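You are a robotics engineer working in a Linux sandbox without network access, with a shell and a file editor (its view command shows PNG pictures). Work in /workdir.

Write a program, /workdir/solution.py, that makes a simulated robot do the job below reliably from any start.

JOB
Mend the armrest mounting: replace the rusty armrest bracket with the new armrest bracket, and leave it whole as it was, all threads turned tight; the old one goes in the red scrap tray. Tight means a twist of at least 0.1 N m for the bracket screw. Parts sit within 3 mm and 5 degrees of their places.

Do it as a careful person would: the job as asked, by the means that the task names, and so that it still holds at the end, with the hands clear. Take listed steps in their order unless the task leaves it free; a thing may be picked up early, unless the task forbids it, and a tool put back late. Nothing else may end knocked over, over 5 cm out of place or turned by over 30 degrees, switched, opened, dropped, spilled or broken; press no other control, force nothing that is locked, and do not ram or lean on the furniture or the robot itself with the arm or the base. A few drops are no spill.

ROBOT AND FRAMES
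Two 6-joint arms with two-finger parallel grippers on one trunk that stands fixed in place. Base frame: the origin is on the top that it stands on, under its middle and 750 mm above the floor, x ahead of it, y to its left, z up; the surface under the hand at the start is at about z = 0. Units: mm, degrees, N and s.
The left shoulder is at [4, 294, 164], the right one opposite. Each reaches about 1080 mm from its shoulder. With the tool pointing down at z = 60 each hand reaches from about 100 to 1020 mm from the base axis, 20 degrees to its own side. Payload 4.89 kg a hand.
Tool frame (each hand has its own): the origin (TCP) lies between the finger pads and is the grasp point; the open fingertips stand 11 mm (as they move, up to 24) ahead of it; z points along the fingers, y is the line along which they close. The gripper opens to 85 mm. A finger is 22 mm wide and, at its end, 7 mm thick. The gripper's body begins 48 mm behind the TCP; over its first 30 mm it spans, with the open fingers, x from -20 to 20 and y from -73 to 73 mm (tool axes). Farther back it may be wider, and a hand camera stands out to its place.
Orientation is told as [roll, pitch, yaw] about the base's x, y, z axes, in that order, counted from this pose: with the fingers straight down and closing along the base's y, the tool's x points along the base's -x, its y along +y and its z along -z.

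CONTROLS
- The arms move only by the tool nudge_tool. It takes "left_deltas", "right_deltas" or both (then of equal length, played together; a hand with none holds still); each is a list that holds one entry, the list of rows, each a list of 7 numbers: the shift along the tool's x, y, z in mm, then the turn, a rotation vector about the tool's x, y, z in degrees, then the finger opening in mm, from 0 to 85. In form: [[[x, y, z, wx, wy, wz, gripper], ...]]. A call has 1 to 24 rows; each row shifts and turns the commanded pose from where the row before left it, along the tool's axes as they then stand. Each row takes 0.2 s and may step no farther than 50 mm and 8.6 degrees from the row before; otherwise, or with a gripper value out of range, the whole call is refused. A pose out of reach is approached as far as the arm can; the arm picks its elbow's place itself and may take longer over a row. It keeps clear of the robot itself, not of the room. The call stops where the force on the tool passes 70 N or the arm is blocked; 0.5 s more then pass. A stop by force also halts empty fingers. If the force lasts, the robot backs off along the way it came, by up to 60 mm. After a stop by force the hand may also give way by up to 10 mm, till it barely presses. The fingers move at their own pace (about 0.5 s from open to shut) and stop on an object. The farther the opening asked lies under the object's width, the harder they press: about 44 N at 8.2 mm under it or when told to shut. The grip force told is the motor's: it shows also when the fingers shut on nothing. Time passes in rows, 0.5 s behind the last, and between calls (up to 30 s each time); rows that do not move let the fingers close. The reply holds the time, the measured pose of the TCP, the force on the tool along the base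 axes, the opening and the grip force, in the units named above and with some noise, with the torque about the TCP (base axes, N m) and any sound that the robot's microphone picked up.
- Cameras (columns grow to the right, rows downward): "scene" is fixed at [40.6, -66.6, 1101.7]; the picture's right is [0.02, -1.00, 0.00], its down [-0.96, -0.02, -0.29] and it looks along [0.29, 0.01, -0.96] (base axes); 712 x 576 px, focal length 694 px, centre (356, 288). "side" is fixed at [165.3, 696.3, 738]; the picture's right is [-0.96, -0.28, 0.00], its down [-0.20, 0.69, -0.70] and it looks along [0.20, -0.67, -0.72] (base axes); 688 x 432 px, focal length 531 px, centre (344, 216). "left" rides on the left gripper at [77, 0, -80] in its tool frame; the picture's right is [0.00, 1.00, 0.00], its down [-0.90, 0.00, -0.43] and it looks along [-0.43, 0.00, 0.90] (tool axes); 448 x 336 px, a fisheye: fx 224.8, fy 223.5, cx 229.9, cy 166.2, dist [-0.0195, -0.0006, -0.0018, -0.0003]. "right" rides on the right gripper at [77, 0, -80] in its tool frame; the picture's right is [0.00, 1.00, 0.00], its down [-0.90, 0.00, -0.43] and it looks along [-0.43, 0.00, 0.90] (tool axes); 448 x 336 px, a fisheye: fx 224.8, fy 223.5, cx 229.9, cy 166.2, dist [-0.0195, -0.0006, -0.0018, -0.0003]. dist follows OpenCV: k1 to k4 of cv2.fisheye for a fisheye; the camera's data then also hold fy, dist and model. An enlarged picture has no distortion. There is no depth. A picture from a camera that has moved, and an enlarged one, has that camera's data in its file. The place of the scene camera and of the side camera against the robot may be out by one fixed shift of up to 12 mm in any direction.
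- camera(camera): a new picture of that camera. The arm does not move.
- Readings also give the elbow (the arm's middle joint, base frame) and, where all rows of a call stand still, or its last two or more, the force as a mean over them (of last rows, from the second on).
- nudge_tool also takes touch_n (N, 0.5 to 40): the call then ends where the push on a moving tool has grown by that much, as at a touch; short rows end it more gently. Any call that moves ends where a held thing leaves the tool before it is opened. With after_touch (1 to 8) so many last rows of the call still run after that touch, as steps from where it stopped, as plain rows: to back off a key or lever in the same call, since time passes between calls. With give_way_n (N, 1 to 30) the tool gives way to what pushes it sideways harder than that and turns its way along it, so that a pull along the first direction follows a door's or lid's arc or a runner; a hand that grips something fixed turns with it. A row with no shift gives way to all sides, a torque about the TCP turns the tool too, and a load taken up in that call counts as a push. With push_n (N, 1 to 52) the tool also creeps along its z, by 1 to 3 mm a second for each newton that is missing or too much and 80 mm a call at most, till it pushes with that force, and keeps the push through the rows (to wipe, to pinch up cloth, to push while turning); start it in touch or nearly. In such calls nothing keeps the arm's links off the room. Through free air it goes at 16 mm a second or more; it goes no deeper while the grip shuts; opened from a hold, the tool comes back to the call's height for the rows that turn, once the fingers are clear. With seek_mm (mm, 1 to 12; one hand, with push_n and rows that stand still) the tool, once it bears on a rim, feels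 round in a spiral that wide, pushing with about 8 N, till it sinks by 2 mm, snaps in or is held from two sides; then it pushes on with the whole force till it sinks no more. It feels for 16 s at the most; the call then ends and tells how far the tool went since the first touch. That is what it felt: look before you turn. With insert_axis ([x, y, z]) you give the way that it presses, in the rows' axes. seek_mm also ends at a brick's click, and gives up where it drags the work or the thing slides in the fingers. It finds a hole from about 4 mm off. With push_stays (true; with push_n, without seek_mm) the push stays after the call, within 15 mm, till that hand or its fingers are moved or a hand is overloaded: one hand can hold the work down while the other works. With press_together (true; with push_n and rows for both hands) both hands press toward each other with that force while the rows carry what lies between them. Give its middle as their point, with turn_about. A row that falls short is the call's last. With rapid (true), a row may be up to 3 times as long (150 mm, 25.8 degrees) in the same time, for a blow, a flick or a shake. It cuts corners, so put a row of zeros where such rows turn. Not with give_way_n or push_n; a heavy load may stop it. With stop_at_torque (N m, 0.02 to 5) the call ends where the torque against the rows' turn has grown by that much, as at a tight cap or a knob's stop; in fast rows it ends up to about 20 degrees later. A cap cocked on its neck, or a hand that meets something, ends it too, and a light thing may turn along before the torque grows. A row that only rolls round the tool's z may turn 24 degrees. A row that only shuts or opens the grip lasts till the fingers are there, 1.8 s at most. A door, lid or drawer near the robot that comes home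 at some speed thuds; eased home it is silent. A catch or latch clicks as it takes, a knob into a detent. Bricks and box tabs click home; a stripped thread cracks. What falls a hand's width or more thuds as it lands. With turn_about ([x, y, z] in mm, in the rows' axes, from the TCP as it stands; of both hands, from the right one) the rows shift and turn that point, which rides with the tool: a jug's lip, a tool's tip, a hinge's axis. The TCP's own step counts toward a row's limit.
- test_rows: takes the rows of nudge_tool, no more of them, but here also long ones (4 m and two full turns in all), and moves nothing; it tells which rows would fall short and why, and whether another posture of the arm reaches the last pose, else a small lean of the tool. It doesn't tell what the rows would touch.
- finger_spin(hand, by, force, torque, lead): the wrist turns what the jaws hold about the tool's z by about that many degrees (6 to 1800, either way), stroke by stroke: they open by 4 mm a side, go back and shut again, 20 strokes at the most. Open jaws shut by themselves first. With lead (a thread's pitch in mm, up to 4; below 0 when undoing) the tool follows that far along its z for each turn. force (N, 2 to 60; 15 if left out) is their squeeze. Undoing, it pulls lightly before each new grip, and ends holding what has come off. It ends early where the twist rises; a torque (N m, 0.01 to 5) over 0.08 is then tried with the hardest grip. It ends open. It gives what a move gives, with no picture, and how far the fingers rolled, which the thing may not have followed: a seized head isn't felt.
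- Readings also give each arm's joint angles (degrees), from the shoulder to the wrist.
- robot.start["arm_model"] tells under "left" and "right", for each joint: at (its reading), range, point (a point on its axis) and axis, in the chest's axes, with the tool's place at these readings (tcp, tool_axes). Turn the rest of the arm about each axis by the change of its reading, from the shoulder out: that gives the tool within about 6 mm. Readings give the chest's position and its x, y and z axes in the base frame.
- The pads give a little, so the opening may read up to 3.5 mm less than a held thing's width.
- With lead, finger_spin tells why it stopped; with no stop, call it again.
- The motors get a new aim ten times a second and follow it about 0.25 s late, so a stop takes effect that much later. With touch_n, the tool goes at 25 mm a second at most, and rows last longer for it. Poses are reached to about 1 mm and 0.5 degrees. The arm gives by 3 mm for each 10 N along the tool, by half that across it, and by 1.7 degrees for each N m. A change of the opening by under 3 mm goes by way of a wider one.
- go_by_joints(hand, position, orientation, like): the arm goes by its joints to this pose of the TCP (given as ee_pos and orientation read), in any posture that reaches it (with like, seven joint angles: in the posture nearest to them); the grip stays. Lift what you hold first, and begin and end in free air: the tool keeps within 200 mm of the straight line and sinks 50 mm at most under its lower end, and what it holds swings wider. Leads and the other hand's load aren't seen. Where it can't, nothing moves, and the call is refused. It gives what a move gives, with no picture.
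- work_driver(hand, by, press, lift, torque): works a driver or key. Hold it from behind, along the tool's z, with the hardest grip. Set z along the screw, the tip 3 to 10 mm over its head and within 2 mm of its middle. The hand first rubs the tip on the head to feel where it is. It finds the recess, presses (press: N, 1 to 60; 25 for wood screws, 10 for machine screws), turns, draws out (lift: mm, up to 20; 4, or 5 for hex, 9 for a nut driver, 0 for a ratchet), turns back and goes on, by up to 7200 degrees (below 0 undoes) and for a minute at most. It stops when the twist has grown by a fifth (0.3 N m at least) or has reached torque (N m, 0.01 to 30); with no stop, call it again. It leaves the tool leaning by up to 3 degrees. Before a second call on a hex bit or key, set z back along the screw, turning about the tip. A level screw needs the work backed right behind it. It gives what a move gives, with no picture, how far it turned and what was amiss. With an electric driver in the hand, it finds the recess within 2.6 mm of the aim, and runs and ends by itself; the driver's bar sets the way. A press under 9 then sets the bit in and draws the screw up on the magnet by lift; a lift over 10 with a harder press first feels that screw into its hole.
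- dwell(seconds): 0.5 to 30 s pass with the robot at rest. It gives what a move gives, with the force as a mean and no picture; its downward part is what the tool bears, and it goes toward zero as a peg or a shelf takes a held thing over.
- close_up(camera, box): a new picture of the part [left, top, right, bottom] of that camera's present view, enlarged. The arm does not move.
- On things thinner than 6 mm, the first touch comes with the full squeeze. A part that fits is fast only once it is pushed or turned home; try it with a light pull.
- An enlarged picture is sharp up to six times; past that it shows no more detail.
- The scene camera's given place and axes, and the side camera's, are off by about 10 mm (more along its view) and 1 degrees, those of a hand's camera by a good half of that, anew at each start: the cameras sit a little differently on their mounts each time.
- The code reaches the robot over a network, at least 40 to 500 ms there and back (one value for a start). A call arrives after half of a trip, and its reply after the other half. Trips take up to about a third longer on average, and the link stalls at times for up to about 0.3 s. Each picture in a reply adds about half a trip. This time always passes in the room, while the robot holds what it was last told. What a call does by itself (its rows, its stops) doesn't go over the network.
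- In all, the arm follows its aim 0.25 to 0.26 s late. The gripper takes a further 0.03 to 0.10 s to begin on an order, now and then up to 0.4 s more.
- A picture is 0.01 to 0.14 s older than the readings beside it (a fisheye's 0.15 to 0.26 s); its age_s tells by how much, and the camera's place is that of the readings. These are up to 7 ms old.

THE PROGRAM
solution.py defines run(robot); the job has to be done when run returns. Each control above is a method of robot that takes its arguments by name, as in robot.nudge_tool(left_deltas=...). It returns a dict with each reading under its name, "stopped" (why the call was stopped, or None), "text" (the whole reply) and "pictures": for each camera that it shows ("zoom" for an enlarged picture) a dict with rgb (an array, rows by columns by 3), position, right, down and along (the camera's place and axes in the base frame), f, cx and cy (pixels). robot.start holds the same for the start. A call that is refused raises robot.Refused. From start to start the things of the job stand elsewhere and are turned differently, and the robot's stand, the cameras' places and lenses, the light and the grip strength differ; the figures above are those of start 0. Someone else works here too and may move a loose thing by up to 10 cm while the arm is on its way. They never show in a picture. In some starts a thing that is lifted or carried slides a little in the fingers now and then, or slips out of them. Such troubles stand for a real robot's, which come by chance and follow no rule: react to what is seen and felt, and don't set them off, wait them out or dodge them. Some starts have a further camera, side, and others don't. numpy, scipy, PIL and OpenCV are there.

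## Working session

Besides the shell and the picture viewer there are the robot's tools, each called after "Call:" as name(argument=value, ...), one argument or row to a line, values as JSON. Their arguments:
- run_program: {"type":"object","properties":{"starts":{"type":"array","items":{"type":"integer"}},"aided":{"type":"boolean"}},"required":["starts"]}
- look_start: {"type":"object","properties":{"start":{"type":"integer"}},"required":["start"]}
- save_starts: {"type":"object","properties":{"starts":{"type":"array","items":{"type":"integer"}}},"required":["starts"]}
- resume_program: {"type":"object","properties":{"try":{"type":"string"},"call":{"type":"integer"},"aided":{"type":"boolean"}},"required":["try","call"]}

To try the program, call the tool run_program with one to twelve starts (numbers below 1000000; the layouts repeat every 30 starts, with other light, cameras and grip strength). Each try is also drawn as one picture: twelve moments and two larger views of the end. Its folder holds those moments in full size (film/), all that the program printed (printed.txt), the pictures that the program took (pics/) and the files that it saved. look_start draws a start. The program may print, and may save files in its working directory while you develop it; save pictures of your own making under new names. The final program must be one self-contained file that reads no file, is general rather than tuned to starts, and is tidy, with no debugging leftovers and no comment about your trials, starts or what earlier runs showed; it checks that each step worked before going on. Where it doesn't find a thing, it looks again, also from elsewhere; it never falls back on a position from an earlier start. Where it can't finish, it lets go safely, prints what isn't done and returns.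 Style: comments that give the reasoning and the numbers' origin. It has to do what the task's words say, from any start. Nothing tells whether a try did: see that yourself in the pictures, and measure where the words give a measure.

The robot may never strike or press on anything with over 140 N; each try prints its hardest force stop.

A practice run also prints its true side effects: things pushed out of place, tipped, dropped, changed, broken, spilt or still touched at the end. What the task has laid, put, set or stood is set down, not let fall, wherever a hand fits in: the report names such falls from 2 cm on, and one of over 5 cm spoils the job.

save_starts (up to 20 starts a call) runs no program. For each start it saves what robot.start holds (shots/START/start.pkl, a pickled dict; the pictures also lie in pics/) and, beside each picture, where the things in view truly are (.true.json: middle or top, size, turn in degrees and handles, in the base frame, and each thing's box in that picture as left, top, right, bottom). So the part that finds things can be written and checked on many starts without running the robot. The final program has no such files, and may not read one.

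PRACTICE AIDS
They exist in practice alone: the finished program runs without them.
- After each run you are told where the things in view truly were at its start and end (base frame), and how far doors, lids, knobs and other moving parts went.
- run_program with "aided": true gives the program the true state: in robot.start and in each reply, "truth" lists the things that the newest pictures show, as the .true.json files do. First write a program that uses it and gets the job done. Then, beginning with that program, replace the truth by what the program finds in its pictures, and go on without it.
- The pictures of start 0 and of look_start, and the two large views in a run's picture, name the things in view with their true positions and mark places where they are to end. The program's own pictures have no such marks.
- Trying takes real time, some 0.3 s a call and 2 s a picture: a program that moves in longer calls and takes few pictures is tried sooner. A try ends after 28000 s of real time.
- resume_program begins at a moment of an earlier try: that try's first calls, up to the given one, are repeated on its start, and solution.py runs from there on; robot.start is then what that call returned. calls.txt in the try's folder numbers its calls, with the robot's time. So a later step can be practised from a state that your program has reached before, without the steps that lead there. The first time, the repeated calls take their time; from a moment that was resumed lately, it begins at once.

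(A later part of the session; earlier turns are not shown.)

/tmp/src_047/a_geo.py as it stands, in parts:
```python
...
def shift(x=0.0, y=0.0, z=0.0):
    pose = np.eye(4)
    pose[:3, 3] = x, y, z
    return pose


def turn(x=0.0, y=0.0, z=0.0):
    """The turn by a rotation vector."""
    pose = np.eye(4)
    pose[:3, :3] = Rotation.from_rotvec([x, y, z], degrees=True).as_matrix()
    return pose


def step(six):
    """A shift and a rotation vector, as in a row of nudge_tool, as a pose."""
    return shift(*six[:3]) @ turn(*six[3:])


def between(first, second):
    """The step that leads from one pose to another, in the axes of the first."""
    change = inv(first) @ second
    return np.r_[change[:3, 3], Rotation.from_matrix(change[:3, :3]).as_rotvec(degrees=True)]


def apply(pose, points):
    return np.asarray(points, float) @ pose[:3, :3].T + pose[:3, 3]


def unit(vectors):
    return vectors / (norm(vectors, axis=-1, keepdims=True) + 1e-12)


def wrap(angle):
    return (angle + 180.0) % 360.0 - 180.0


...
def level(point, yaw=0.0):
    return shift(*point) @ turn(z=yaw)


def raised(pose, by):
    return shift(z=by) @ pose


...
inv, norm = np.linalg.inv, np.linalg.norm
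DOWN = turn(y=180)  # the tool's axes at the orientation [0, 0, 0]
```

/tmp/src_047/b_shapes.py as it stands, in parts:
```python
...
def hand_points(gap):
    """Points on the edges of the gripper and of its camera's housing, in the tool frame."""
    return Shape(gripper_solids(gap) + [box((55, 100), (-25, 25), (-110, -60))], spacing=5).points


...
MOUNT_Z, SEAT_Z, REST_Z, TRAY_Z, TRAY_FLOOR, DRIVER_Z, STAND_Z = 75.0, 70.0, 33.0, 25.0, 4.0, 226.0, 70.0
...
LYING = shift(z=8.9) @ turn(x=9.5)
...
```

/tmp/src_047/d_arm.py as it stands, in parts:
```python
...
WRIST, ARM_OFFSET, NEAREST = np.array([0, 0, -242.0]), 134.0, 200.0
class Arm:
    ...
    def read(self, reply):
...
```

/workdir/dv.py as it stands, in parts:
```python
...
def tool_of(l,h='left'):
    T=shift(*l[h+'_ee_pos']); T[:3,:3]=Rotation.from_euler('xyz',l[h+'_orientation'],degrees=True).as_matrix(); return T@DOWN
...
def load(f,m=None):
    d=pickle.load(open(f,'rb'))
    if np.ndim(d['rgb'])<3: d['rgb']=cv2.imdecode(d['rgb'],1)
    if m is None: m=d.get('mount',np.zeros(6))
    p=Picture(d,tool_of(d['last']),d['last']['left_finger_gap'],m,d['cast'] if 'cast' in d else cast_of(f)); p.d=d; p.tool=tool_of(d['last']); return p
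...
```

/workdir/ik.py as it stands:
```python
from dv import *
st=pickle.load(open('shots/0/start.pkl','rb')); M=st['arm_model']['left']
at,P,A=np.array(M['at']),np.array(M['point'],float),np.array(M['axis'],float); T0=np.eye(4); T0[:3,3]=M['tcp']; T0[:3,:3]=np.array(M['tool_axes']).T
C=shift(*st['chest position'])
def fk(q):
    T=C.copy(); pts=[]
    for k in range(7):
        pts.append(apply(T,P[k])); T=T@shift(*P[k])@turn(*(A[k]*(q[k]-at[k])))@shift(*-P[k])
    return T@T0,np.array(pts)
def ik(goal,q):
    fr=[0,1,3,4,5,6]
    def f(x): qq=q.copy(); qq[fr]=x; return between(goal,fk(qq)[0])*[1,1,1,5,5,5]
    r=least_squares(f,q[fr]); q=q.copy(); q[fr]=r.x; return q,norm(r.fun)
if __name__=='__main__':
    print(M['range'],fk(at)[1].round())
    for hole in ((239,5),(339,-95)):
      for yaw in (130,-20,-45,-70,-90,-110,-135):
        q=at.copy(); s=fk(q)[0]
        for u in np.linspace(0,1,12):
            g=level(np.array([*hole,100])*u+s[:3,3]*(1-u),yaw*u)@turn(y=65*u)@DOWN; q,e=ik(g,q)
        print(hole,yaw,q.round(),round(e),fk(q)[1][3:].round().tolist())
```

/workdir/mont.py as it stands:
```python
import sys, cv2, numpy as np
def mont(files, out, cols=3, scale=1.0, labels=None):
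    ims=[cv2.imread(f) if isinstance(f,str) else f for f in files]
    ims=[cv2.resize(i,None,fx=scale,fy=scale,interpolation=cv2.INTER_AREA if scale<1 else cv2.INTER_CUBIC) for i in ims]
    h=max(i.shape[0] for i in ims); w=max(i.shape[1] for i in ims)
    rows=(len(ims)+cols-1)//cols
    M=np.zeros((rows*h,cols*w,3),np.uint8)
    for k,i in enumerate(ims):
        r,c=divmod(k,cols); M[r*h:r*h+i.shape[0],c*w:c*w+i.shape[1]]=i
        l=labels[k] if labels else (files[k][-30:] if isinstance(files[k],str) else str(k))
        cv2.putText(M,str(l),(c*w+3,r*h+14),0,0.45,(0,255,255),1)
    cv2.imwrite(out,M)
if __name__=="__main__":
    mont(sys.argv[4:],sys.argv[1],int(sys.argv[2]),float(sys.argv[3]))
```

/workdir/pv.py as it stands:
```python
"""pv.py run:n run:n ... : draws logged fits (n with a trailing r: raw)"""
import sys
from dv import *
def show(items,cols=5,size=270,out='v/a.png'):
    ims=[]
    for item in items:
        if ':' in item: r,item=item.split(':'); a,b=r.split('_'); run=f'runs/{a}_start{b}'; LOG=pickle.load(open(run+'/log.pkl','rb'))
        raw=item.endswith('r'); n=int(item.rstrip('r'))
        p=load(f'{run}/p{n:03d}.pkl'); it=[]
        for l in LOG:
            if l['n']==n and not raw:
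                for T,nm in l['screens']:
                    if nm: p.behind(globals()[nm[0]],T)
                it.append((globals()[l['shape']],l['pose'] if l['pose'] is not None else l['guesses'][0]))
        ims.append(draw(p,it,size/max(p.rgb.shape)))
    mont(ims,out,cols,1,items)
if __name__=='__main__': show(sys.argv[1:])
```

```bash
cd /workdir; cat moved.py; head -c 1500 runs/047_start218/calls.txt; python3 - <<'E'
import pickle
st=pickle.load(open('shots/0/start.pkl','rb')); print(st.keys()); print(st['text'][:1500])
E
```

```text
"""moved.py run-glob: tells when things that the hand did not take have moved"""
import sys,glob,pickle,numpy as np
for run in sorted(glob.glob('runs/'+sys.argv[1])):
    last={}
    for f in sorted(glob.glob(run+'/p[0-9]*.pkl')):
        d=pickle.load(open(f,'rb'))
        for t in d.get('truth') or []:
            n=t['name']
            if 'centre' not in t or n not in sys.argv[2].split(',') or t['centre'][1]<-290: continue
            c=np.array(t['centre'],float)
            if n in last and np.linalg.norm(c-last[n][0])>15: print(run,f[-8:-4],n,last[n][0],'->',c,'t',last[n][1],d['last']['t'],'hand',last[n][2],d['last']['left_ee_pos'])
            last[n]=c,d['last']['t'],d['last']['left_ee_pos']
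1 1.2 s nudge_tool
2 2.9 s nudge_tool
3 3.0 s test_rows
4 5.5 s nudge_tool
5 6.5 s nudge_tool
6 6.6 s close_up
7 6.9 s close_up
8 7.0 s test_rows
9 9.8 s nudge_tool
10 10.7 s nudge_tool
11 10.8 s close_up
12 11.1 s test_rows
13 12.7 s nudge_tool
14 13.6 s nudge_tool
15 13.7 s close_up
16 13.8 s test_rows
17 17.4 s nudge_tool
18 17.4 s close_up
19 17.6 s test_rows
20 19.4 s nudge_tool
21 19.4 s close_up
22 19.5 s test_rows
23 23.3 s nudge_tool
24 23.4 s close_up
25 23.5 s test_rows
26 27.1 s nudge_tool
27 27.1 s close_up
28 27.6 s test_rows
29 29.5 s nudge_tool
30 29.6 s close_up
31 29.7 s test_rows
32 33.3 s nudge_tool
33 33.4 s close_up
34 33.7 s test_rows
35 36.0 s nudge_tool
36 36.1 s close_up
37 37.3 s close_up
38 40.6 s close_up
39 41.6 s close_up
40 42.1 s test_rows
41 44.3 s nudge_tool
42 44.3 s close_up
43 44.9 s test_rows
44 48.9 s nudge_tool
45 49.0 s close_up
46 49.6 s close_up
47 50.1 s test_rows
48 55.1 s nudge_tool
49 56.1 s nudge_tool
50 56.1 s close_up
51 56.3 s test_rows
52 57.6 s nudge_tool
53 57.7 s close_up
54 57.8 s test_rows
55 58.8 s nudge_tool
56 60.1 s nudge_tool
57 61.5 s nudge_tool
58 62.5 s nudge_tool
59 64.2 s nudge_tool
60 65.2 s nudge_tool
61 67.4 s nudge_tool
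62 67.4 s close_up
63 68.5 s nudge_tool
64 69.5 s nudge_tool
65 71.1 s nudge_tool
66 72.1 s nudge_tool
67 73.7 s nudge_tool
68 73.7 s test_rows
69 79.1 s nudge_tool
70 79.2 s close_up
71 79.7 s test_rows
72 80.9 s nudge_tool
73 82.3 s nudge_tool
74 83.6 s nudge_tool
75 85.1 s nudge_tool
76dict_keys(['stopped', 'text', 't', 'left_ee_pos', 'left_orientation', 'left_wrist_force', 'left_ft_torque', 'left_finger_gap', 'left_gripper_force', 'left_joint angles', 'left_elbow', 'right_ee_pos', 'right_orientation', 'right_wrist_force', 'right_ft_torque', 'right_finger_gap', 'right_gripper_force', 'right_joint angles', 'right_elbow', 'chest position', 'chest axes', 'pictures', 'arm_model'])
t: 0.0
left_ee_pos: [465.2, 93.5, 357.3]
left_orientation: [0.0, 0.0, 0.0]
left_wrist_force: [-0.8, -1.0, 0.7]
left_ft_torque: [-0.02, 0.01, 0.02]
left_finger_gap: 85.3
left_gripper_force: 0.2
left_joint angles: [24.0, 1.5, 0.0, 86.9, 88.4, 90.0, 24.0]
left_elbow: [65.1, 409.4, 590.1]
right_ee_pos: [564.0, -344.9, 288.9]
right_orientation: [0.0, 0.0, 0.0]
right_wrist_force: [0.5, 0.0, -0.5]
right_ft_torque: [0.0, 0.01, 0.02]
right_finger_gap: 85.2
right_gripper_force: 0.1
right_joint angles: [-6.8, 0.5, 0.0, 98.0, 98.5, 90.0, -6.8]
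right_elbow: [66.5, -412.2, 589.8]
chest position: [-0.1, -0.1, 164.2]
chest axes: [[1.0, 0.0004, 0.0], [-0.0004, 1.0, 0.0], [0.0, 0.0, 1.0]]
```

```bash
cd /workdir; python3 - <<'E'
from ik import *
print(M['range']); print(at); print(fk(at)[1].round()); print(A.round(2)); print(fk(at)[0].round(2))
L=pickle.load(open('layouts.pkl','rb')); print(type(L), (L[0] if not isinstance(L,dict) else list(L.items())[0]))
E
ls shots | tr '\n' ' '
```

```text
[[-170.0, 170.0], [-95.0, 112.0], [0.0, 0.0], [2.0, 164.0], [-66.0, 273.0], [-170.0, 170.0], [-175.0, 175.0]]
[23.95  1.53  0.   86.91 88.44 89.99 23.97]
[[ 60. 420. 164.]
 [  4. 294. 164.]
 [  4. 294. 164.]
 [ 67. 409. 589.]
 [426. 250. 600.]
 [374. 134. 600.]
 [465.  93. 500.]]
[[ 0.    0.   -1.  ]
 [ 0.41  0.91  0.  ]
 [ 0.    0.    0.  ]
 [ 0.41  0.91  0.  ]
 [-0.41 -0.91  0.  ]
 [ 0.91 -0.41  0.  ]
 [ 0.    0.    1.  ]]
[[ -1.   -0.   -0.  465.4]
 [ -0.    1.   -0.   93.1]
 [  0.   -0.   -1.  357.7]
 [  0.    0.    0.    1. ]]
<class 'dict'> (0, {'armrest bracket': (304.0, 89.0, 37.0, -105.0), 'screw cover': (405.0, -95.0, 84.0, -90.0), 'rusty armrest bracket': (405.0, -70.0, 79.0, -90.0), 'typist seat': (405.0, -250.0, 43.0, -90.0), 'seat leaflet': (628.0, 211.0, 133.0, -91.0), 'screw block': (465.0, 90.0, 6.0, -90.0), 'bracket rest': (304.0, 89.0, 14.0, -105.0), 'electric cross screwdriver': (263.0, 429.0, 159.0, 15.0), 'cross screwdriver': (344.0, 450.0, 101.0, 15.0), 'red scrap tray': (243.0, 256.0, 13.0, -90.0), 'tool block': None})
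0 1 10 100 101 102 103 104 105 106 107 108 109 11 110 111 112 113 114 115 116 117 118 119 12 120 121 122 123 124 125 126 127 128 129 13 130 131 132 133 134 135 136 137 138 14 15 16 17 18 19 2 20 21 22 23 24 25 26 27 28 29 3 30 31 32 33 34 35 36 37 4 5 6 7 8 9 
```

View /workdir/runs/047_start218/film.png

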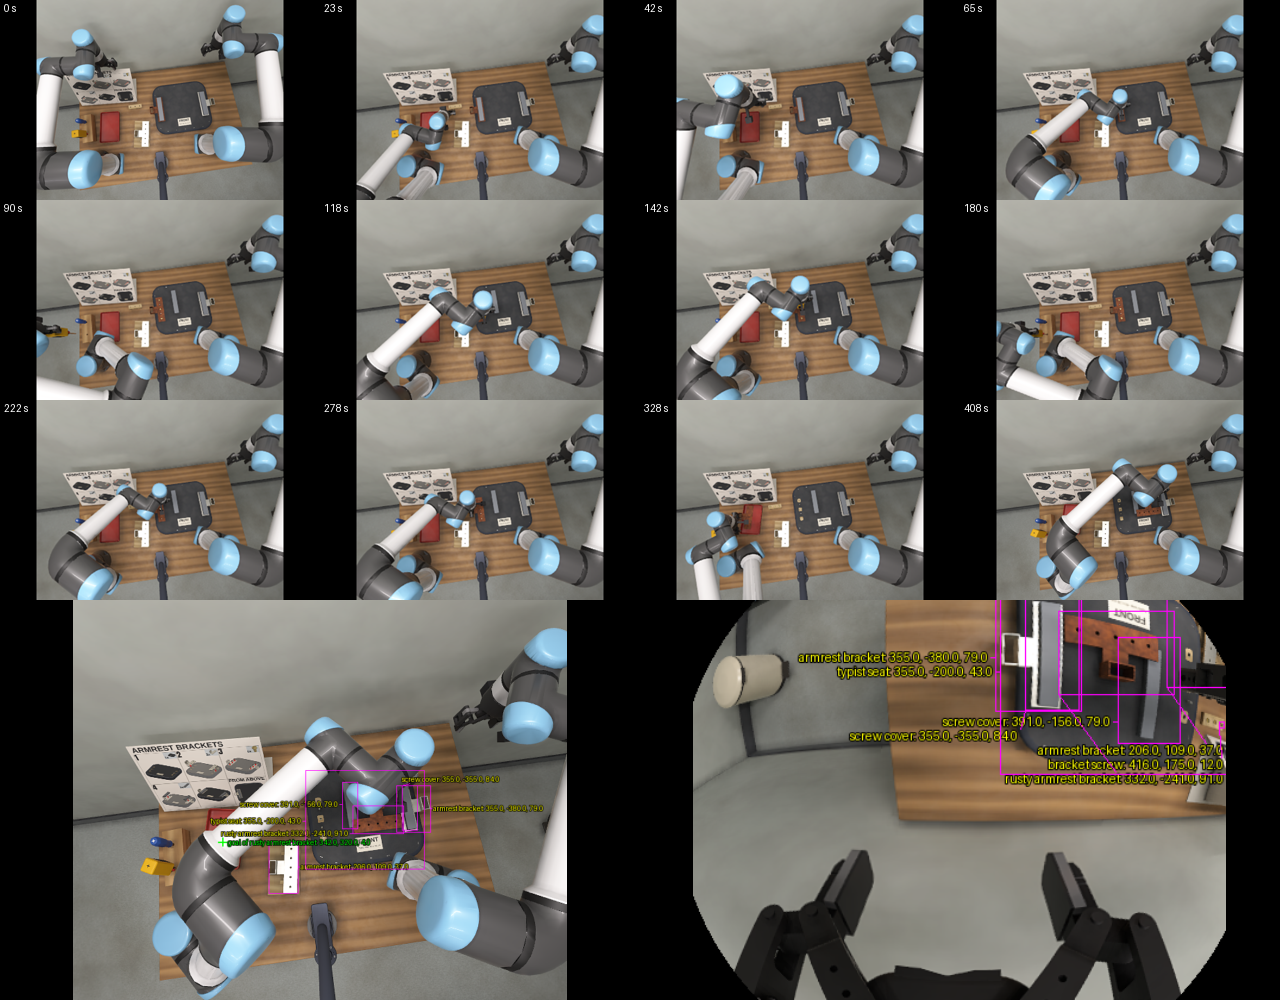

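```bash
cd /workdir; cat > t25.py <<'E'
from ik import *
L=pickle.load(open('layouts.pkl','rb'))
foot=np.array([60,420.])
def dist(pose): return norm(apply(pose,WRIST)[:2]-foot)
def solve(g):
    q=at.copy(); s=fk(q)[0]
    for u in np.linspace(0.1,1,8):
        q,e=ik(s@step(between(s,g)*u),q)
    return q,e
def clear(q,drv):
    T,p=fk(q); ax=unit(p[4]-p[5])
    el=p[3]+ (p[4]-p[3])@ax*ax
    segs=[(p[4]+45*ax,p[5]-45*ax,39),(el,p[4],40),(p[5],p[6]+ (p[5]-apply(T,WRIST))*0,39)]
    top=np.array([apply(level(drv[:2]+(226,),drv[3]),[a,b,c]) for a in(-20,0,20) for b in(-20,0,20) for c in (0,-30,-60)])
    out=[]
    for a,b,r in segs[:2]:
        t=np.clip((top-a)@(b-a)/((b-a)@(b-a)),0,1); out.append(norm(top-a-t[:,None]*(b-a),axis=1).min()-r)
    return min(out)
far_end = shift(100, 0, TRAY_FLOOR - TRAY_Z)
for s in range(30):
    l=L[s]; t=l['red scrap tray']; tray=level([t[0],t[1],25],wrap(t[3]+90)); drv=l['electric cross screwdriver']
    row=f'{s:2d} tray {t[0]:.0f},{t[1]:.0f},{wrap(t[3]+90):4.0f} drv {drv[0]:.0f},{drv[1]:.0f} '
    for z,yaws in ((28,(0,180)),(16,(0,180)),(16,(180,))):
        grip=inv(level([0,61,z],90)@DOWN)
        for tilt,yaw in product((0,4,8,12,16),yaws):
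            seat=far_end @ turn(y=tilt) @ shift(-88 if tilt else -100) @ turn(z=yaw) @ shift(y=-33) @ LYING
            g=tray@seat@inv(grip)
            if dist(shift(-8)@g)>=200: break
        q,e=solve(g); row+=f'| t{tilt:2d} y{yaw:3d} z{g[2,3]:3.0f} c{clear(q,drv):4.0f} e{e:.0f}'
    print(row)
E
python3 t25.py
```

```text
 0 tray 243,256,   0 drv 263,429 | t 0 y  0 z 51 c  48 e0| t 0 y  0 z 39 c  40 e0| t 0 y180 z 39 c  57 e0
 1 tray 333,404,   0 drv 339,538 | t 0 y  0 z 51 c 108 e0| t 0 y  0 z 39 c 104 e0| t 0 y180 z 39 c 109 e0
 2 tray 353,395,  -2 drv 278,539 | t 0 y  0 z 51 c  40 e0| t 0 y  0 z 39 c  32 e0| t 0 y180 z 39 c  44 e0Traceback (most recent call last):
  File "/workdir/t25.py", line 21, in <module>
    l=L[s]; t=l['red scrap tray']; tray=level([t[0],t[1],25],wrap(t[3]+90)); drv=l['electric cross screwdriver']
                                               ~^^^
TypeError: 'NoneType' object is not subscriptable
```

```bash
cd /workdir; python3 - <<'E'
import pickle,glob,json,numpy as np
L=pickle.load(open('layouts.pkl','rb'))
for s in range(30):
    miss=[k for k,v in L[s].items() if v is None]
    for n in [s,s+30,s+90,s+120]:
        for f in glob.glob(f'shots/{n}/**/*.true.json',recursive=True)+glob.glob(f'runs/*_start{n}/pics/*.true.json'):
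            T=json.load(open(f)); T=T if isinstance(T,list) else T.get('things',T)
            for t in T:
                if t['name'] in miss and L[s][t['name']] is None and 'centre' in t: L[s][t['name']]=(*t['centre'],t['yaw'])
    print(s,[k for k,v in L[s].items() if v is None],end='; ')
pickle.dump(L,open('layouts.pkl','wb'))
E
sed -i "s/    l=L\[s\]; t=l\['red scrap tray'\];/    l=L[s]; t=l['red scrap tray']\n    if t is None or l['electric cross screwdriver'] is None: continue\n   /" t25.py; python3 t25.py
```

```text
0 ['tool block']; 1 []; 2 []; 3 ['red scrap tray', 'tool block']; 4 []; 5 ['electric cross screwdriver', 'tool block']; 6 ['tool block']; 7 []; 8 ['bracket rest', 'electric cross screwdriver', 'cross screwdriver', 'red scrap tray', 'tool block']; 9 []; 10 ['tool block']; 11 ['electric cross screwdriver', 'red scrap tray', 'tool block']; 12 ['tool block']; 13 ['bracket rest']; 14 ['bracket rest', 'tool block']; 15 []; 16 []; 17 ['tool block']; 18 []; 19 ['electric cross screwdriver', 'tool block']; 20 ['electric cross screwdriver', 'tool block']; 21 []; 22 []; 23 []; 24 ['bracket rest']; 25 ['bracket rest', 'red scrap tray', 'tool block']; 26 ['bracket rest', 'red scrap tray']; 27 ['electric cross screwdriver', 'tool block']; 28 ['tool block']; 29 ['tool block'];  0 tray 243,256,   0 drv 263,429 | t 0 y  0 z 51 c  48 e0| t 0 y  0 z 39 c  40 e0| t 0 y180 z 39 c  57 e0
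 1 tray 333,404,   0 drv 339,538 | t 0 y  0 z 51 c 108 e0| t 0 y  0 z 39 c 104 e0| t 0 y180 z 39 c 109 e0
 2 tray 353,395,  -2 drv 278,539 | t 0 y  0 z 51 c  40 e0| t 0 y  0 z 39 c  32 e0| t 0 y180 z 39 c  44 e0
 4 tray 349,358,   5 drv 340,546 | t 0 y  0 z 51 c  83 e0| t 0 y  0 z 39 c  78 e0| t 0 y180 z 39 c  92 e0
 6 tray 329,334,  -6 drv 238,490 | t 0 y  0 z 51 c  21 e0| t 0 y  0 z 39 c  10 e0| t 0 y180 z 39 c  21 e0
 7 tray 345,410,   0 drv 343,551 | t 0 y  0 z 51 c 105 e0| t 0 y  0 z 39 c 101 e0| t 0 y180 z 39 c 106 e0
 9 tray 359,397,  -3 drv 350,525 | t 0 y  0 z 51 c  87 e0| t 0 y  0 z 39 c  82 e0| t 0 y180 z 39 c  88 e0
10 tray 256,260,  -3 drv 317,445 | t 0 y  0 z 51 c  81 e0| t 0 y  0 z 39 c  76 e0| t 0 y180 z 39 c  99 e0
12 tray 327,393,   0 drv 241,532 | t 0 y  0 z 51 c  36 e0| t 0 y  0 z 39 c  28 e0| t 0 y180 z 39 c  41 e0
13 tray 273,246,  -3 drv 262,362 | t 0 y  0 z 51 c  34 e0| t 0 y  0 z 39 c  24 e0| t 0 y180 z 39 c  34 e0
14 tray 282,284,  -2 drv 209,472 | t 0 y  0 z 51 c  25 e0| t 0 y  0 z 39 c  13 e0| t 0 y180 z 39 c  17 e0
15 tray 294,383,   2 drv 260,562 | t 0 y  0 z 51 c  87 e0| t 0 y  0 z 39 c  83 e0| t 0 y180 z 39 c  99 e0
16 tray 260,388,  -8 drv 297,543 | t 4 y  0 z 57 c 123 e0| t 4 y  0 z 45 c 120 e0| t 4 y180 z 45 c 125 e0
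17 tray 354,284,   1 drv 359,416 | t 0 y  0 z 51 c  58 e0| t 0 y  0 z 39 c  52 e0| t 0 y180 z 39 c  65 e0
18 tray 264,271,   8 drv 275,417 | t 0 y  0 z 51 c  54 e0| t 0 y  0 z 39 c  47 e0| t 0 y180 z 39 c  65 e0
21 tray 339,405,   5 drv 323,557 | t 0 y  0 z 51 c  95 e0| t 0 y  0 z 39 c  90 e0| t 0 y180 z 39 c  99 e0
22 tray 362,369,  -5 drv 270,521 | t 0 y  0 z 51 c  24 e0| t 0 y  0 z 39 c  14 e0| t 0 y180 z 39 c  27 e0
23 tray 312,333,  13 drv 278,482 | t 0 y  0 z 51 c  51 e0| t 0 y  0 z 39 c  43 e0| t 0 y180 z 39 c  57 e0
24 tray 323,373,  13 drv 263,538 | t 0 y  0 z 51 c  49 e0| t 0 y  0 z 39 c  42 e0| t 0 y180 z 39 c  59 e0
28 tray 311,278, -22 drv 265,439 | t 0 y  0 z 51 c  24 e0| t 0 y  0 z 39 c  14 e0| t 0 y180 z 39 c  26 e0
29 tray 321,340,   5 drv 331,484 | t 0 y  0 z 51 c  88 e0| t 0 y  0 z 39 c  84 e0| t 0 y180 z 39 c  96 e0
```

```bash
cd /workdir; cat > t26.py <<'E'
from dv import *
n=0
for f in sorted(glob.glob('runs/0[234]*/log.pkl')):
    try: LOG=pickle.load(open(f,'rb'))
    except Exception: continue
    run=f[:-8]
    for l in LOG:
        if l['shape'] in('RUSTY','NEW','COVER','DRIVER') and l['radius']==12:
            n+=1
            d=pickle.load(open(f"{run}/p{l['n']:03d}.pkl",'rb')); T=tool_of(d['last'])
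            if l['pose'] is None: print(run[5:],l['n'],l['shape'],'NONE'); continue
            a,b=inv(T)@l['guesses'][0],inv(T)@l['pose']; ch=b@inv(a); v=between(np.eye(4),shift(z=-15)@ch@shift(z=15))
            if norm(v[:3])>2.5 or norm(v[3:])>4: print(run[5:],l['n'],l['shape'],v.round(1))
print(n)
E
python3 t26.py
```

```text
024_start4 14 COVER [-1.  -0.7  0.   0.3 12.   0.1]
025_start4 14 COVER [-0.9 -0.5  0.1  0.2 12.2  0.1]
025_start4 16 DRIVER [ 0.4 -1.  -0.4  0.  10.9  0.3]
025_start4 19 DRIVER [-1.2  0.5  0.2 -0.1 12.8 -0.2]
025_start4 21 DRIVER [-0.1 -0.4  0.3 -0.  12.   0. ]
025_start4 23 DRIVER [-0.  -0.  -0.7 -0.5 12.5 -0.2]
025_start4 25 DRIVER [-0.6  0.2  0.5 -0.  11.9 -0. ]
025_start7 14 COVER [-1.   0.6 -0.2  0.1 12.   0. ]
025_start7 16 DRIVER [ 0.1 -0.3 -1.5  0.5  9.5  1. ]
025_start7 19 DRIVER [ 0.2  0.7 -0.4  0.1 11.9  0. ]
025_start7 21 DRIVER [-0.2 -0.  -0.  -0.  12.  -0.7]
025_start7 23 DRIVER [-0.2  0.   0.2  0.1 12.1 -0.1]
025_start7 25 DRIVER [-0.5 -0.   4.2 -0.5 12.  -0.3]
025_start7 27 DRIVER [-0.   0.1 -0.2  0.  12.  -0. ]
025_start7 29 DRIVER [-0.1 -0.  -0.9 -0.  11.9 -0.3]
025_start7 31 DRIVER [-1.  -0.1  3.2  0.1 14.5  0.2]
026_start0 19 DRIVER [-0.5  0.4  2.7  0.2 -0.3 -0. ]
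026_start2 16 DRIVER [ 0.2 -0.5  5.4 -0.1 -0.3 -0.3]
026_start4 14 COVER [-1.7 -0.3  8.  -2.6 -0.   0.1]
026_start4 25 DRIVER [-0.3  0.2  5.  -0.  -0.4  0. ]
026_start4 50 RUSTY [ 1.  -0.6  0.3  0.6 -7.9  0.1]
026_start7 14 COVER [-0.   0.8  2.4 -0.2 -0.3 -0. ]
026_start7 16 DRIVER [ 0.2  0.   3.1  0.5 -0.2 -0.6]
026_start7 19 DRIVER [ 0.4  0.2  3.4  0.  -0.  -0.1]
027_start14 21 DRIVER [-0.6 -0.   2.5 -0.   0.6 -0.2]
027_start2 14 COVER [ 0.1  0.2  3.9 -1.  -0.2  0.2]
027_start2 75 DRIVER [ 1.  -0.8  5.7 -0.2 -0.2 -0. ]
031_start1 74 DRIVER [ 1.3 -0.2 -8.4 -0.4  0.1 -0.7]
031_start1 76 DRIVER [ 1.3 -0.1 -2.5  0.1 -1.   0.8]
031_start15 16 DRIVER [ 1.3 -1.1  5.   0.3  0.2  0. ]
031_start6 25 DRIVER [-1.4 -0.1  5.3 -0.1 -0.3 -0.1]
031_start6 43 RUSTY [ 0.3  0.5  1.2 -0.2 -4.6 -0.2]
031_start6 48 NEW [-1.3  0.1  3.2 -0.1  4.3  0.1]
031_start6 72 DRIVER [ 1.8 -0.3 -5.  -0.1 -1.1 -0.2]
031_start6 74 DRIVER [ 0.7  0.  -6.3  0.3  0.1 -0.2]
034_start15 55 NEW [  0.4  -0.9   0.9   0.1 -11.1   0.1]
034_start15 73 DRIVER [-0.6 -0.5  3.8  0.1  1.1 -0.4]
034_start15 77 DRIVER [-0.3  0.6  3.9  0.   0.3  0.3]
034_start27 51 RUSTY [-6.5 -0.9 -7.7 -0.6 10.2 -0.2]
034_start27 95 COVER [ 0.9  1.4 -6.9 -0.1 -0.7 -0.1]
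035_start15 25 COVER [-2.9  0.1  0.6  0.6  0.8  0.5]
035_start15 28 COVER [-2.6 -0.1  0.7  0.9  0.9 -0.1]
035_start15 38 COVER [-0.   0.1 -3.5 -0.   0.4 -0.1]
040_start34 25 DRIVER [ 0.2  0.3  2.9 -0.3 -0.1  0.1]
040_start35 25 DRIVER [ 1.8 -1.  -2.2  0.1 -1.6  0.3]
040_start35 30 DRIVER [-1.5  0.2  4.5 -0.1  0.8  0.2]
040_start35 52 RUSTY [ 0.1 -0.4  0.3 -0.7 -4.7 -0.4]
044_start102 27 DRIVER [-0.1 -0.2  2.7 -0.4  0.1 -0.2]
044_start125 25 DRIVER [ 1.6 -0.6 -2.2  0.2 -1.4  0.5]
044_start130 25 DRIVER [ 0.8 -0.7  4.6 -0.2 -0.2 -0.3]
044_start133 32 COVER [ 0.  -1.1  4.1  0.1 -0.1  0. ]
044_start133 37 DRIVER [-0.5  0.1  3.  -0.8  0.2 -0.7]
044_start36 24 DRIVER [ 0.4  0.1 -2.5  0.6 -1.7 -0. ]
045_start0 28 DRIVER [-0.5  0.   5.4 -0.1  0.2  0.3]
045_start4 23 DRIVER [ 0.4 -1.   4.4 -0.3 -0.   0.2]
045_start4 30 DRIVER [-0.1  0.3  4.   0.   0.1  0.1]
045_start5 27 DRIVER [ 2.5  0.5 -4.7  0.6 -1.5 -0.2]
045_start5 30 DRIVER [-1.3 -0.5  2.6 -0.   0.   0.5]
045_start6 22 DRIVER [ 1.  -0.1 -2.7  0.9 -1.9  0.2]
045_start6 25 DRIVER [-0.6 -0.2  2.8 -0.6  0.8 -0. ]
045_start6 27 DRIVER [-1.   0.   5.   0.1  1.   0.5]
045_start7 31 DRIVER [-0.2 -0.6  2.5 -0.6 -0.1 -0.2]
045_start8 22 DRIVER [ 1.8 -0.  -2.4  0.6 -2.   0.3]
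046_start12 27 COVER [ 0.4 -0.7  2.6  3.7 -0.6  0.1]
046_start12 36 NEW [ 0.4 -0.4  1.2  0.6 -4.   0.1]
046_start12 42 NEW [  0.4  -0.    0.   -0.2 -10.3  -0.3]
046_start14 23 COVER [ 0.3 -0.1  3.9 -0.7 -0.5  0. ]
046_start14 48 NEW [  4.3   0.2 -11.3  -0.5 -10.9  -0.3]
046_start15 28 NEW [ 0.9 -1.   0.1 -0.  -8.3  0.1]
046_start19 37 NEW [ 1.   1.  -0.1  0.7 -7.1 -0. ]
429
```

```bash
cd /workdir; python3 - <<'E'
import re
s=open('t25.py').read()
s=s[:s.index("far_end = shift")]+'''
for s in range(30):
    l=L[s]; t=l['red scrap tray']
    if t is None or l['electric cross screwdriver'] is None: continue
    tray=level([t[0],t[1],25],wrap(t[3]+90)); drv=l['electric cross screwdriver']; man=l['cross screwdriver']
    row=f'{s:2d} '
    for z,yaw,sw in ((16,0,0),(16,180,0),(16,180,-27),(16,180,10)):
        grip=turn(y=sw)@inv(level([0,61,z],90)@DOWN)
        for tilt in (0,4,8,12,16):
            seat=shift(100,0,-21) @ turn(y=tilt) @ shift(-88 if tilt else -100) @ turn(z=yaw) @ shift(y=-25,z=17)
            g=tray@seat@inv(grip)
            if dist(shift(-8)@g)>=200: break
        q,e=solve(g); P_=np.vstack([apply(raised(g,u),hand_points(62)) for u in (0,40,80)]); loc=apply(inv(level(drv[:2]+(226,),drv[3])),P_)
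        c=norm(np.maximum(abs(loc-[0,0,-60])-[21,21,60],0),axis=1).min(); loc=P_-[*man[:2],150]; c=min(c,norm(np.maximum(abs(loc)-[14,14,50],0),axis=1).min())
        row+=f'| t{tilt:2d} z{g[2,3]:3.0f} c{clear(q,drv):4.0f} h{c:3.0f} r{q[6]:4.0f}'
    print(row)
'''
open('t25.py','w').write(s)
E
python3 t25.py; cat runs/0[34]*/dev.txt | grep -E 'p[0-9]+ (RUSTY|NEW|COVER|DRIVER) OK' | sed -E 's/.*p[0-9]+ ([A-Z]+) OK.*\[([0-9.]+), ([0-9.]+)\] \[.*/\1 \3/' | python3 -c "
import sys,collections,numpy as np
D=collections.defaultdict(list)
for l in sys.stdin:
    a=l.split()
    if len(a)==2: D[a[0]].append(float(a[1]))
for k,v in D.items(): print(k,len(v),np.percentile(v,[0,2,5,10,25,50,75]).round(2))"
grep -h ' NEW OK' runs/040_start33/dev.txt | cut -c1-100
```

```text
 0 | t 0 z 37 c  75 h 73 r  88| t 0 z 37 c  30 h 83 r -72| t 0 z 37 c  78 h121 r -49| t 0 z 37 c  48 h 66 r -83
 1 | t 0 z 37 c 103 h 39 r  56| t 0 z 37 c 104 h 49 r-108| t 0 z 37 c  70 h 87 r -84| t 0 z 37 c 109 h 31 r-118
 2 | t 0 z 37 c  39 h 45 r  59| t 0 z 37 c  34 h 55 r-107| t 0 z 37 c  53 h 93 r -84| t 0 z 37 c  42 h 37 r-116
 4 | t 0 z 37 c  96 h 82 r  72| t 0 z 37 c  73 h 98 r -92| t 0 z 37 c  96 h135 r -70| t 0 z 37 c  88 h 81 r-101
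 6 | t 0 z 37 c  18 h 62 r  66| t 0 z 37 c  14 h 73 r -99| t 0 z 37 c  57 h111 r -75| t 0 z 37 c  18 h 56 r-108
 7 | t 0 z 37 c 100 h 45 r  57| t 0 z 37 c 101 h 55 r-109| t 0 z 37 c  74 h 93 r -85| t 0 z 37 c 106 h 37 r-118
 9 | t 0 z 37 c  81 h 31 r  58| t 0 z 37 c  84 h 42 r-108| t 0 z 37 c  58 h 80 r -86| t 0 z 37 c  88 h 24 r-117
10 | t 0 z 37 c 111 h 92 r  84| t 0 z 37 c  63 h106 r -77| t 0 z 37 c  94 h144 r -53| t 0 z 37 c  90 h 89 r -87
12 | t 0 z 37 c  36 h 49 r  58| t 0 z 37 c  29 h 65 r-106| t 0 z 37 c  49 h102 r -81| t 0 z 37 c  39 h 47 r-116
13 | t 0 z 37 c  43 h 16 r  88| t 0 z 37 c  17 h 27 r -75| t 0 z 37 c  34 h 65 r -53| t 0 z 37 c  27 h 11 r -84
14 | t 0 z 37 c  22 h 96 r  79| t 0 z 37 c  17 h111 r -83| t 0 z 37 c 100 h148 r -59| t 0 z 37 c  13 h 94 r -93
15 | t 0 z 37 c  98 h 85 r  57| t 0 z 37 c  78 h 95 r-104| t 0 z 37 c  84 h133 r -76| t 0 z 37 c  95 h 77 r-115
16 | t 4 z 43 c 118 h 59 r  48| t 4 z 43 c 119 h 69 r-115| t 0 z 37 c  98 h107 r -85| t 4 z 43 c 125 h 51 r-126
17 | t 0 z 37 c  70 h 36 r  84| t 0 z 37 c  42 h 46 r -82| t 0 z 37 c  38 h 84 r -62| t 0 z 37 c  60 h 29 r -90
18 | t 0 z 37 c  78 h 44 r  92| t 0 z 37 c  31 h 58 r -69| t 0 z 37 c  54 h 95 r -47| t 0 z 37 c  57 h 41 r -79
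21 | t 0 z 37 c  97 h 56 r  62| t 0 z 37 c  86 h 66 r-103| t 0 z 37 c  71 h104 r -79| t 0 z 37 c  97 h 48 r-112
22 | t 0 z 37 c  22 h 56 r  62| t 0 z 37 c  19 h 66 r-104| t 0 z 37 c  55 h104 r -83| t 0 z 37 c  24 h 49 r-113
23 | t 0 z 37 c  66 h 55 r  82| t 0 z 37 c  32 h 65 r -80| t 0 z 37 c  56 h103 r -57| t 0 z 37 c  51 h 48 r -90
24 | t 0 z 37 c  64 h 59 r  74| t 0 z 37 c  36 h 73 r -88| t 0 z 37 c  70 h111 r -64| t 0 z 37 c  54 h 56 r -99
28 | t 0 z 37 c  23 h 57 r  62| t 0 z 37 c  17 h 77 r-103| t 0 z 37 c  46 h109 r -79| t 0 z 37 c  24 h 65 r-112
29 | t 0 z 37 c  99 h 47 r  74| t 0 z 37 c  74 h 57 r -89| t 0 z 37 c  50 h 95 r -65| t 0 z 37 c  93 h 39 r -99
COVER 174 [0.52 0.86 0.89 0.9  0.92 0.96 1.  ]
DRIVER 320 [0.62 0.75 0.83 0.86 0.9  0.93 0.96]
RUSTY 270 [0.6  0.78 0.82 0.85 0.89 0.92 0.94]
NEW 202 [0.6  0.65 0.68 0.72 0.8  0.88 0.92]
   p013 NEW OK [251.1  62.5  32.9] 26.8 [0.66, 0.67] [1.0, 1.0] err [ 0.7 -0.1 -0.8] tilt 0/2
   p054 NEW OK [250.5  62.2  33.2] 26.7 [0.65, 0.66] [1.0, 1.0] err [ 0.3 -0.5 -0.1] tilt 0/1
   p056 NEW OK [355.9 -96.2 104.3] -0.2 [0.65, 0.65] [1.0, 1.0] err [ 1.  -0.2  0.4] tilt 0/0
   p057 NEW OK [356.  -94.4  75.8] 0.0 [0.9, 0.9] [1.0, 1.0] err [ 1.  -0.4  0.4] tilt 0/1
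   p060 NEW OK [356.2 -94.4  75. ] 0.2 [0.82, 0.82] [1.0, 1.0] err [ 1.1 -0.4  0. ] tilt 0/0
   p065 NEW OK [355.6 -93.9  75. ] 0.4 [0.87, 0.87] [1.0, 1.0] err [0.5 0.1 0. ] tilt 0/0
   p070 NEW OK [355.7 -93.8  75. ] 0.3 [0.9, 0.9] [1.0, 1.0] err [0.6 0.2 0. ] tilt 0/0
   p077 NEW OK [355.2 -93.7  75. ] 0.3 [0.82, 0.83] [1.0, 1.0] err [1.  0.3 0. ] tilt 0/0
   p079 NEW OK [355.3 -93.7  75. ] 0.3 [0.93, 0.93] [1.0, 1.0] err [1.2 0.3 0. ] tilt 0/0
   p081 NEW OK [354.7 -93.9  75. ] 0.3 [0.8, 0.81] [1.0, 1.0] err [0.6 0.1 0. ] tilt 0/0
   p086 NEW OK [354.8 -93.7  75. ] 0.3 [0.73, 0.75] [1.0, 1.0] err [0.6 0.3 0. ] tilt 0/0
```

```bash
cd /workdir; python3 - <<'E'
from pv import *
show(['040_33:54r','040_33:13r','040_33:56r'],3,420)
E
python3 - <<'E'
import json,glob
for f in glob.glob('/workdir/shots/1/**/*.true.json',recursive=True)[:2]:
    T=json.load(open(f)); T=T if isinstance(T,list) else T['things']
    for t in T:
        if 'rest' in t['name'].split()[-1]: print(t)
E
```

```text
{'name': 'bracket rest', 'centre': [264.0, 203.0, 14.0], 'size': [115.0, 190.0, 28.0], 'yaw': -116.0, 'tilt': 0, 'foot_top_z': [0.0, 28.0], 'box': [326, 331, 348, 343]}
{'name': 'bracket rest', 'centre': [264.0, 203.0, 14.0], 'size': [115.0, 190.0, 28.0], 'yaw': -116.0, 'tilt': 0, 'foot_top_z': [0.0, 28.0], 'box': [218, 278, 328, 403]}
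```

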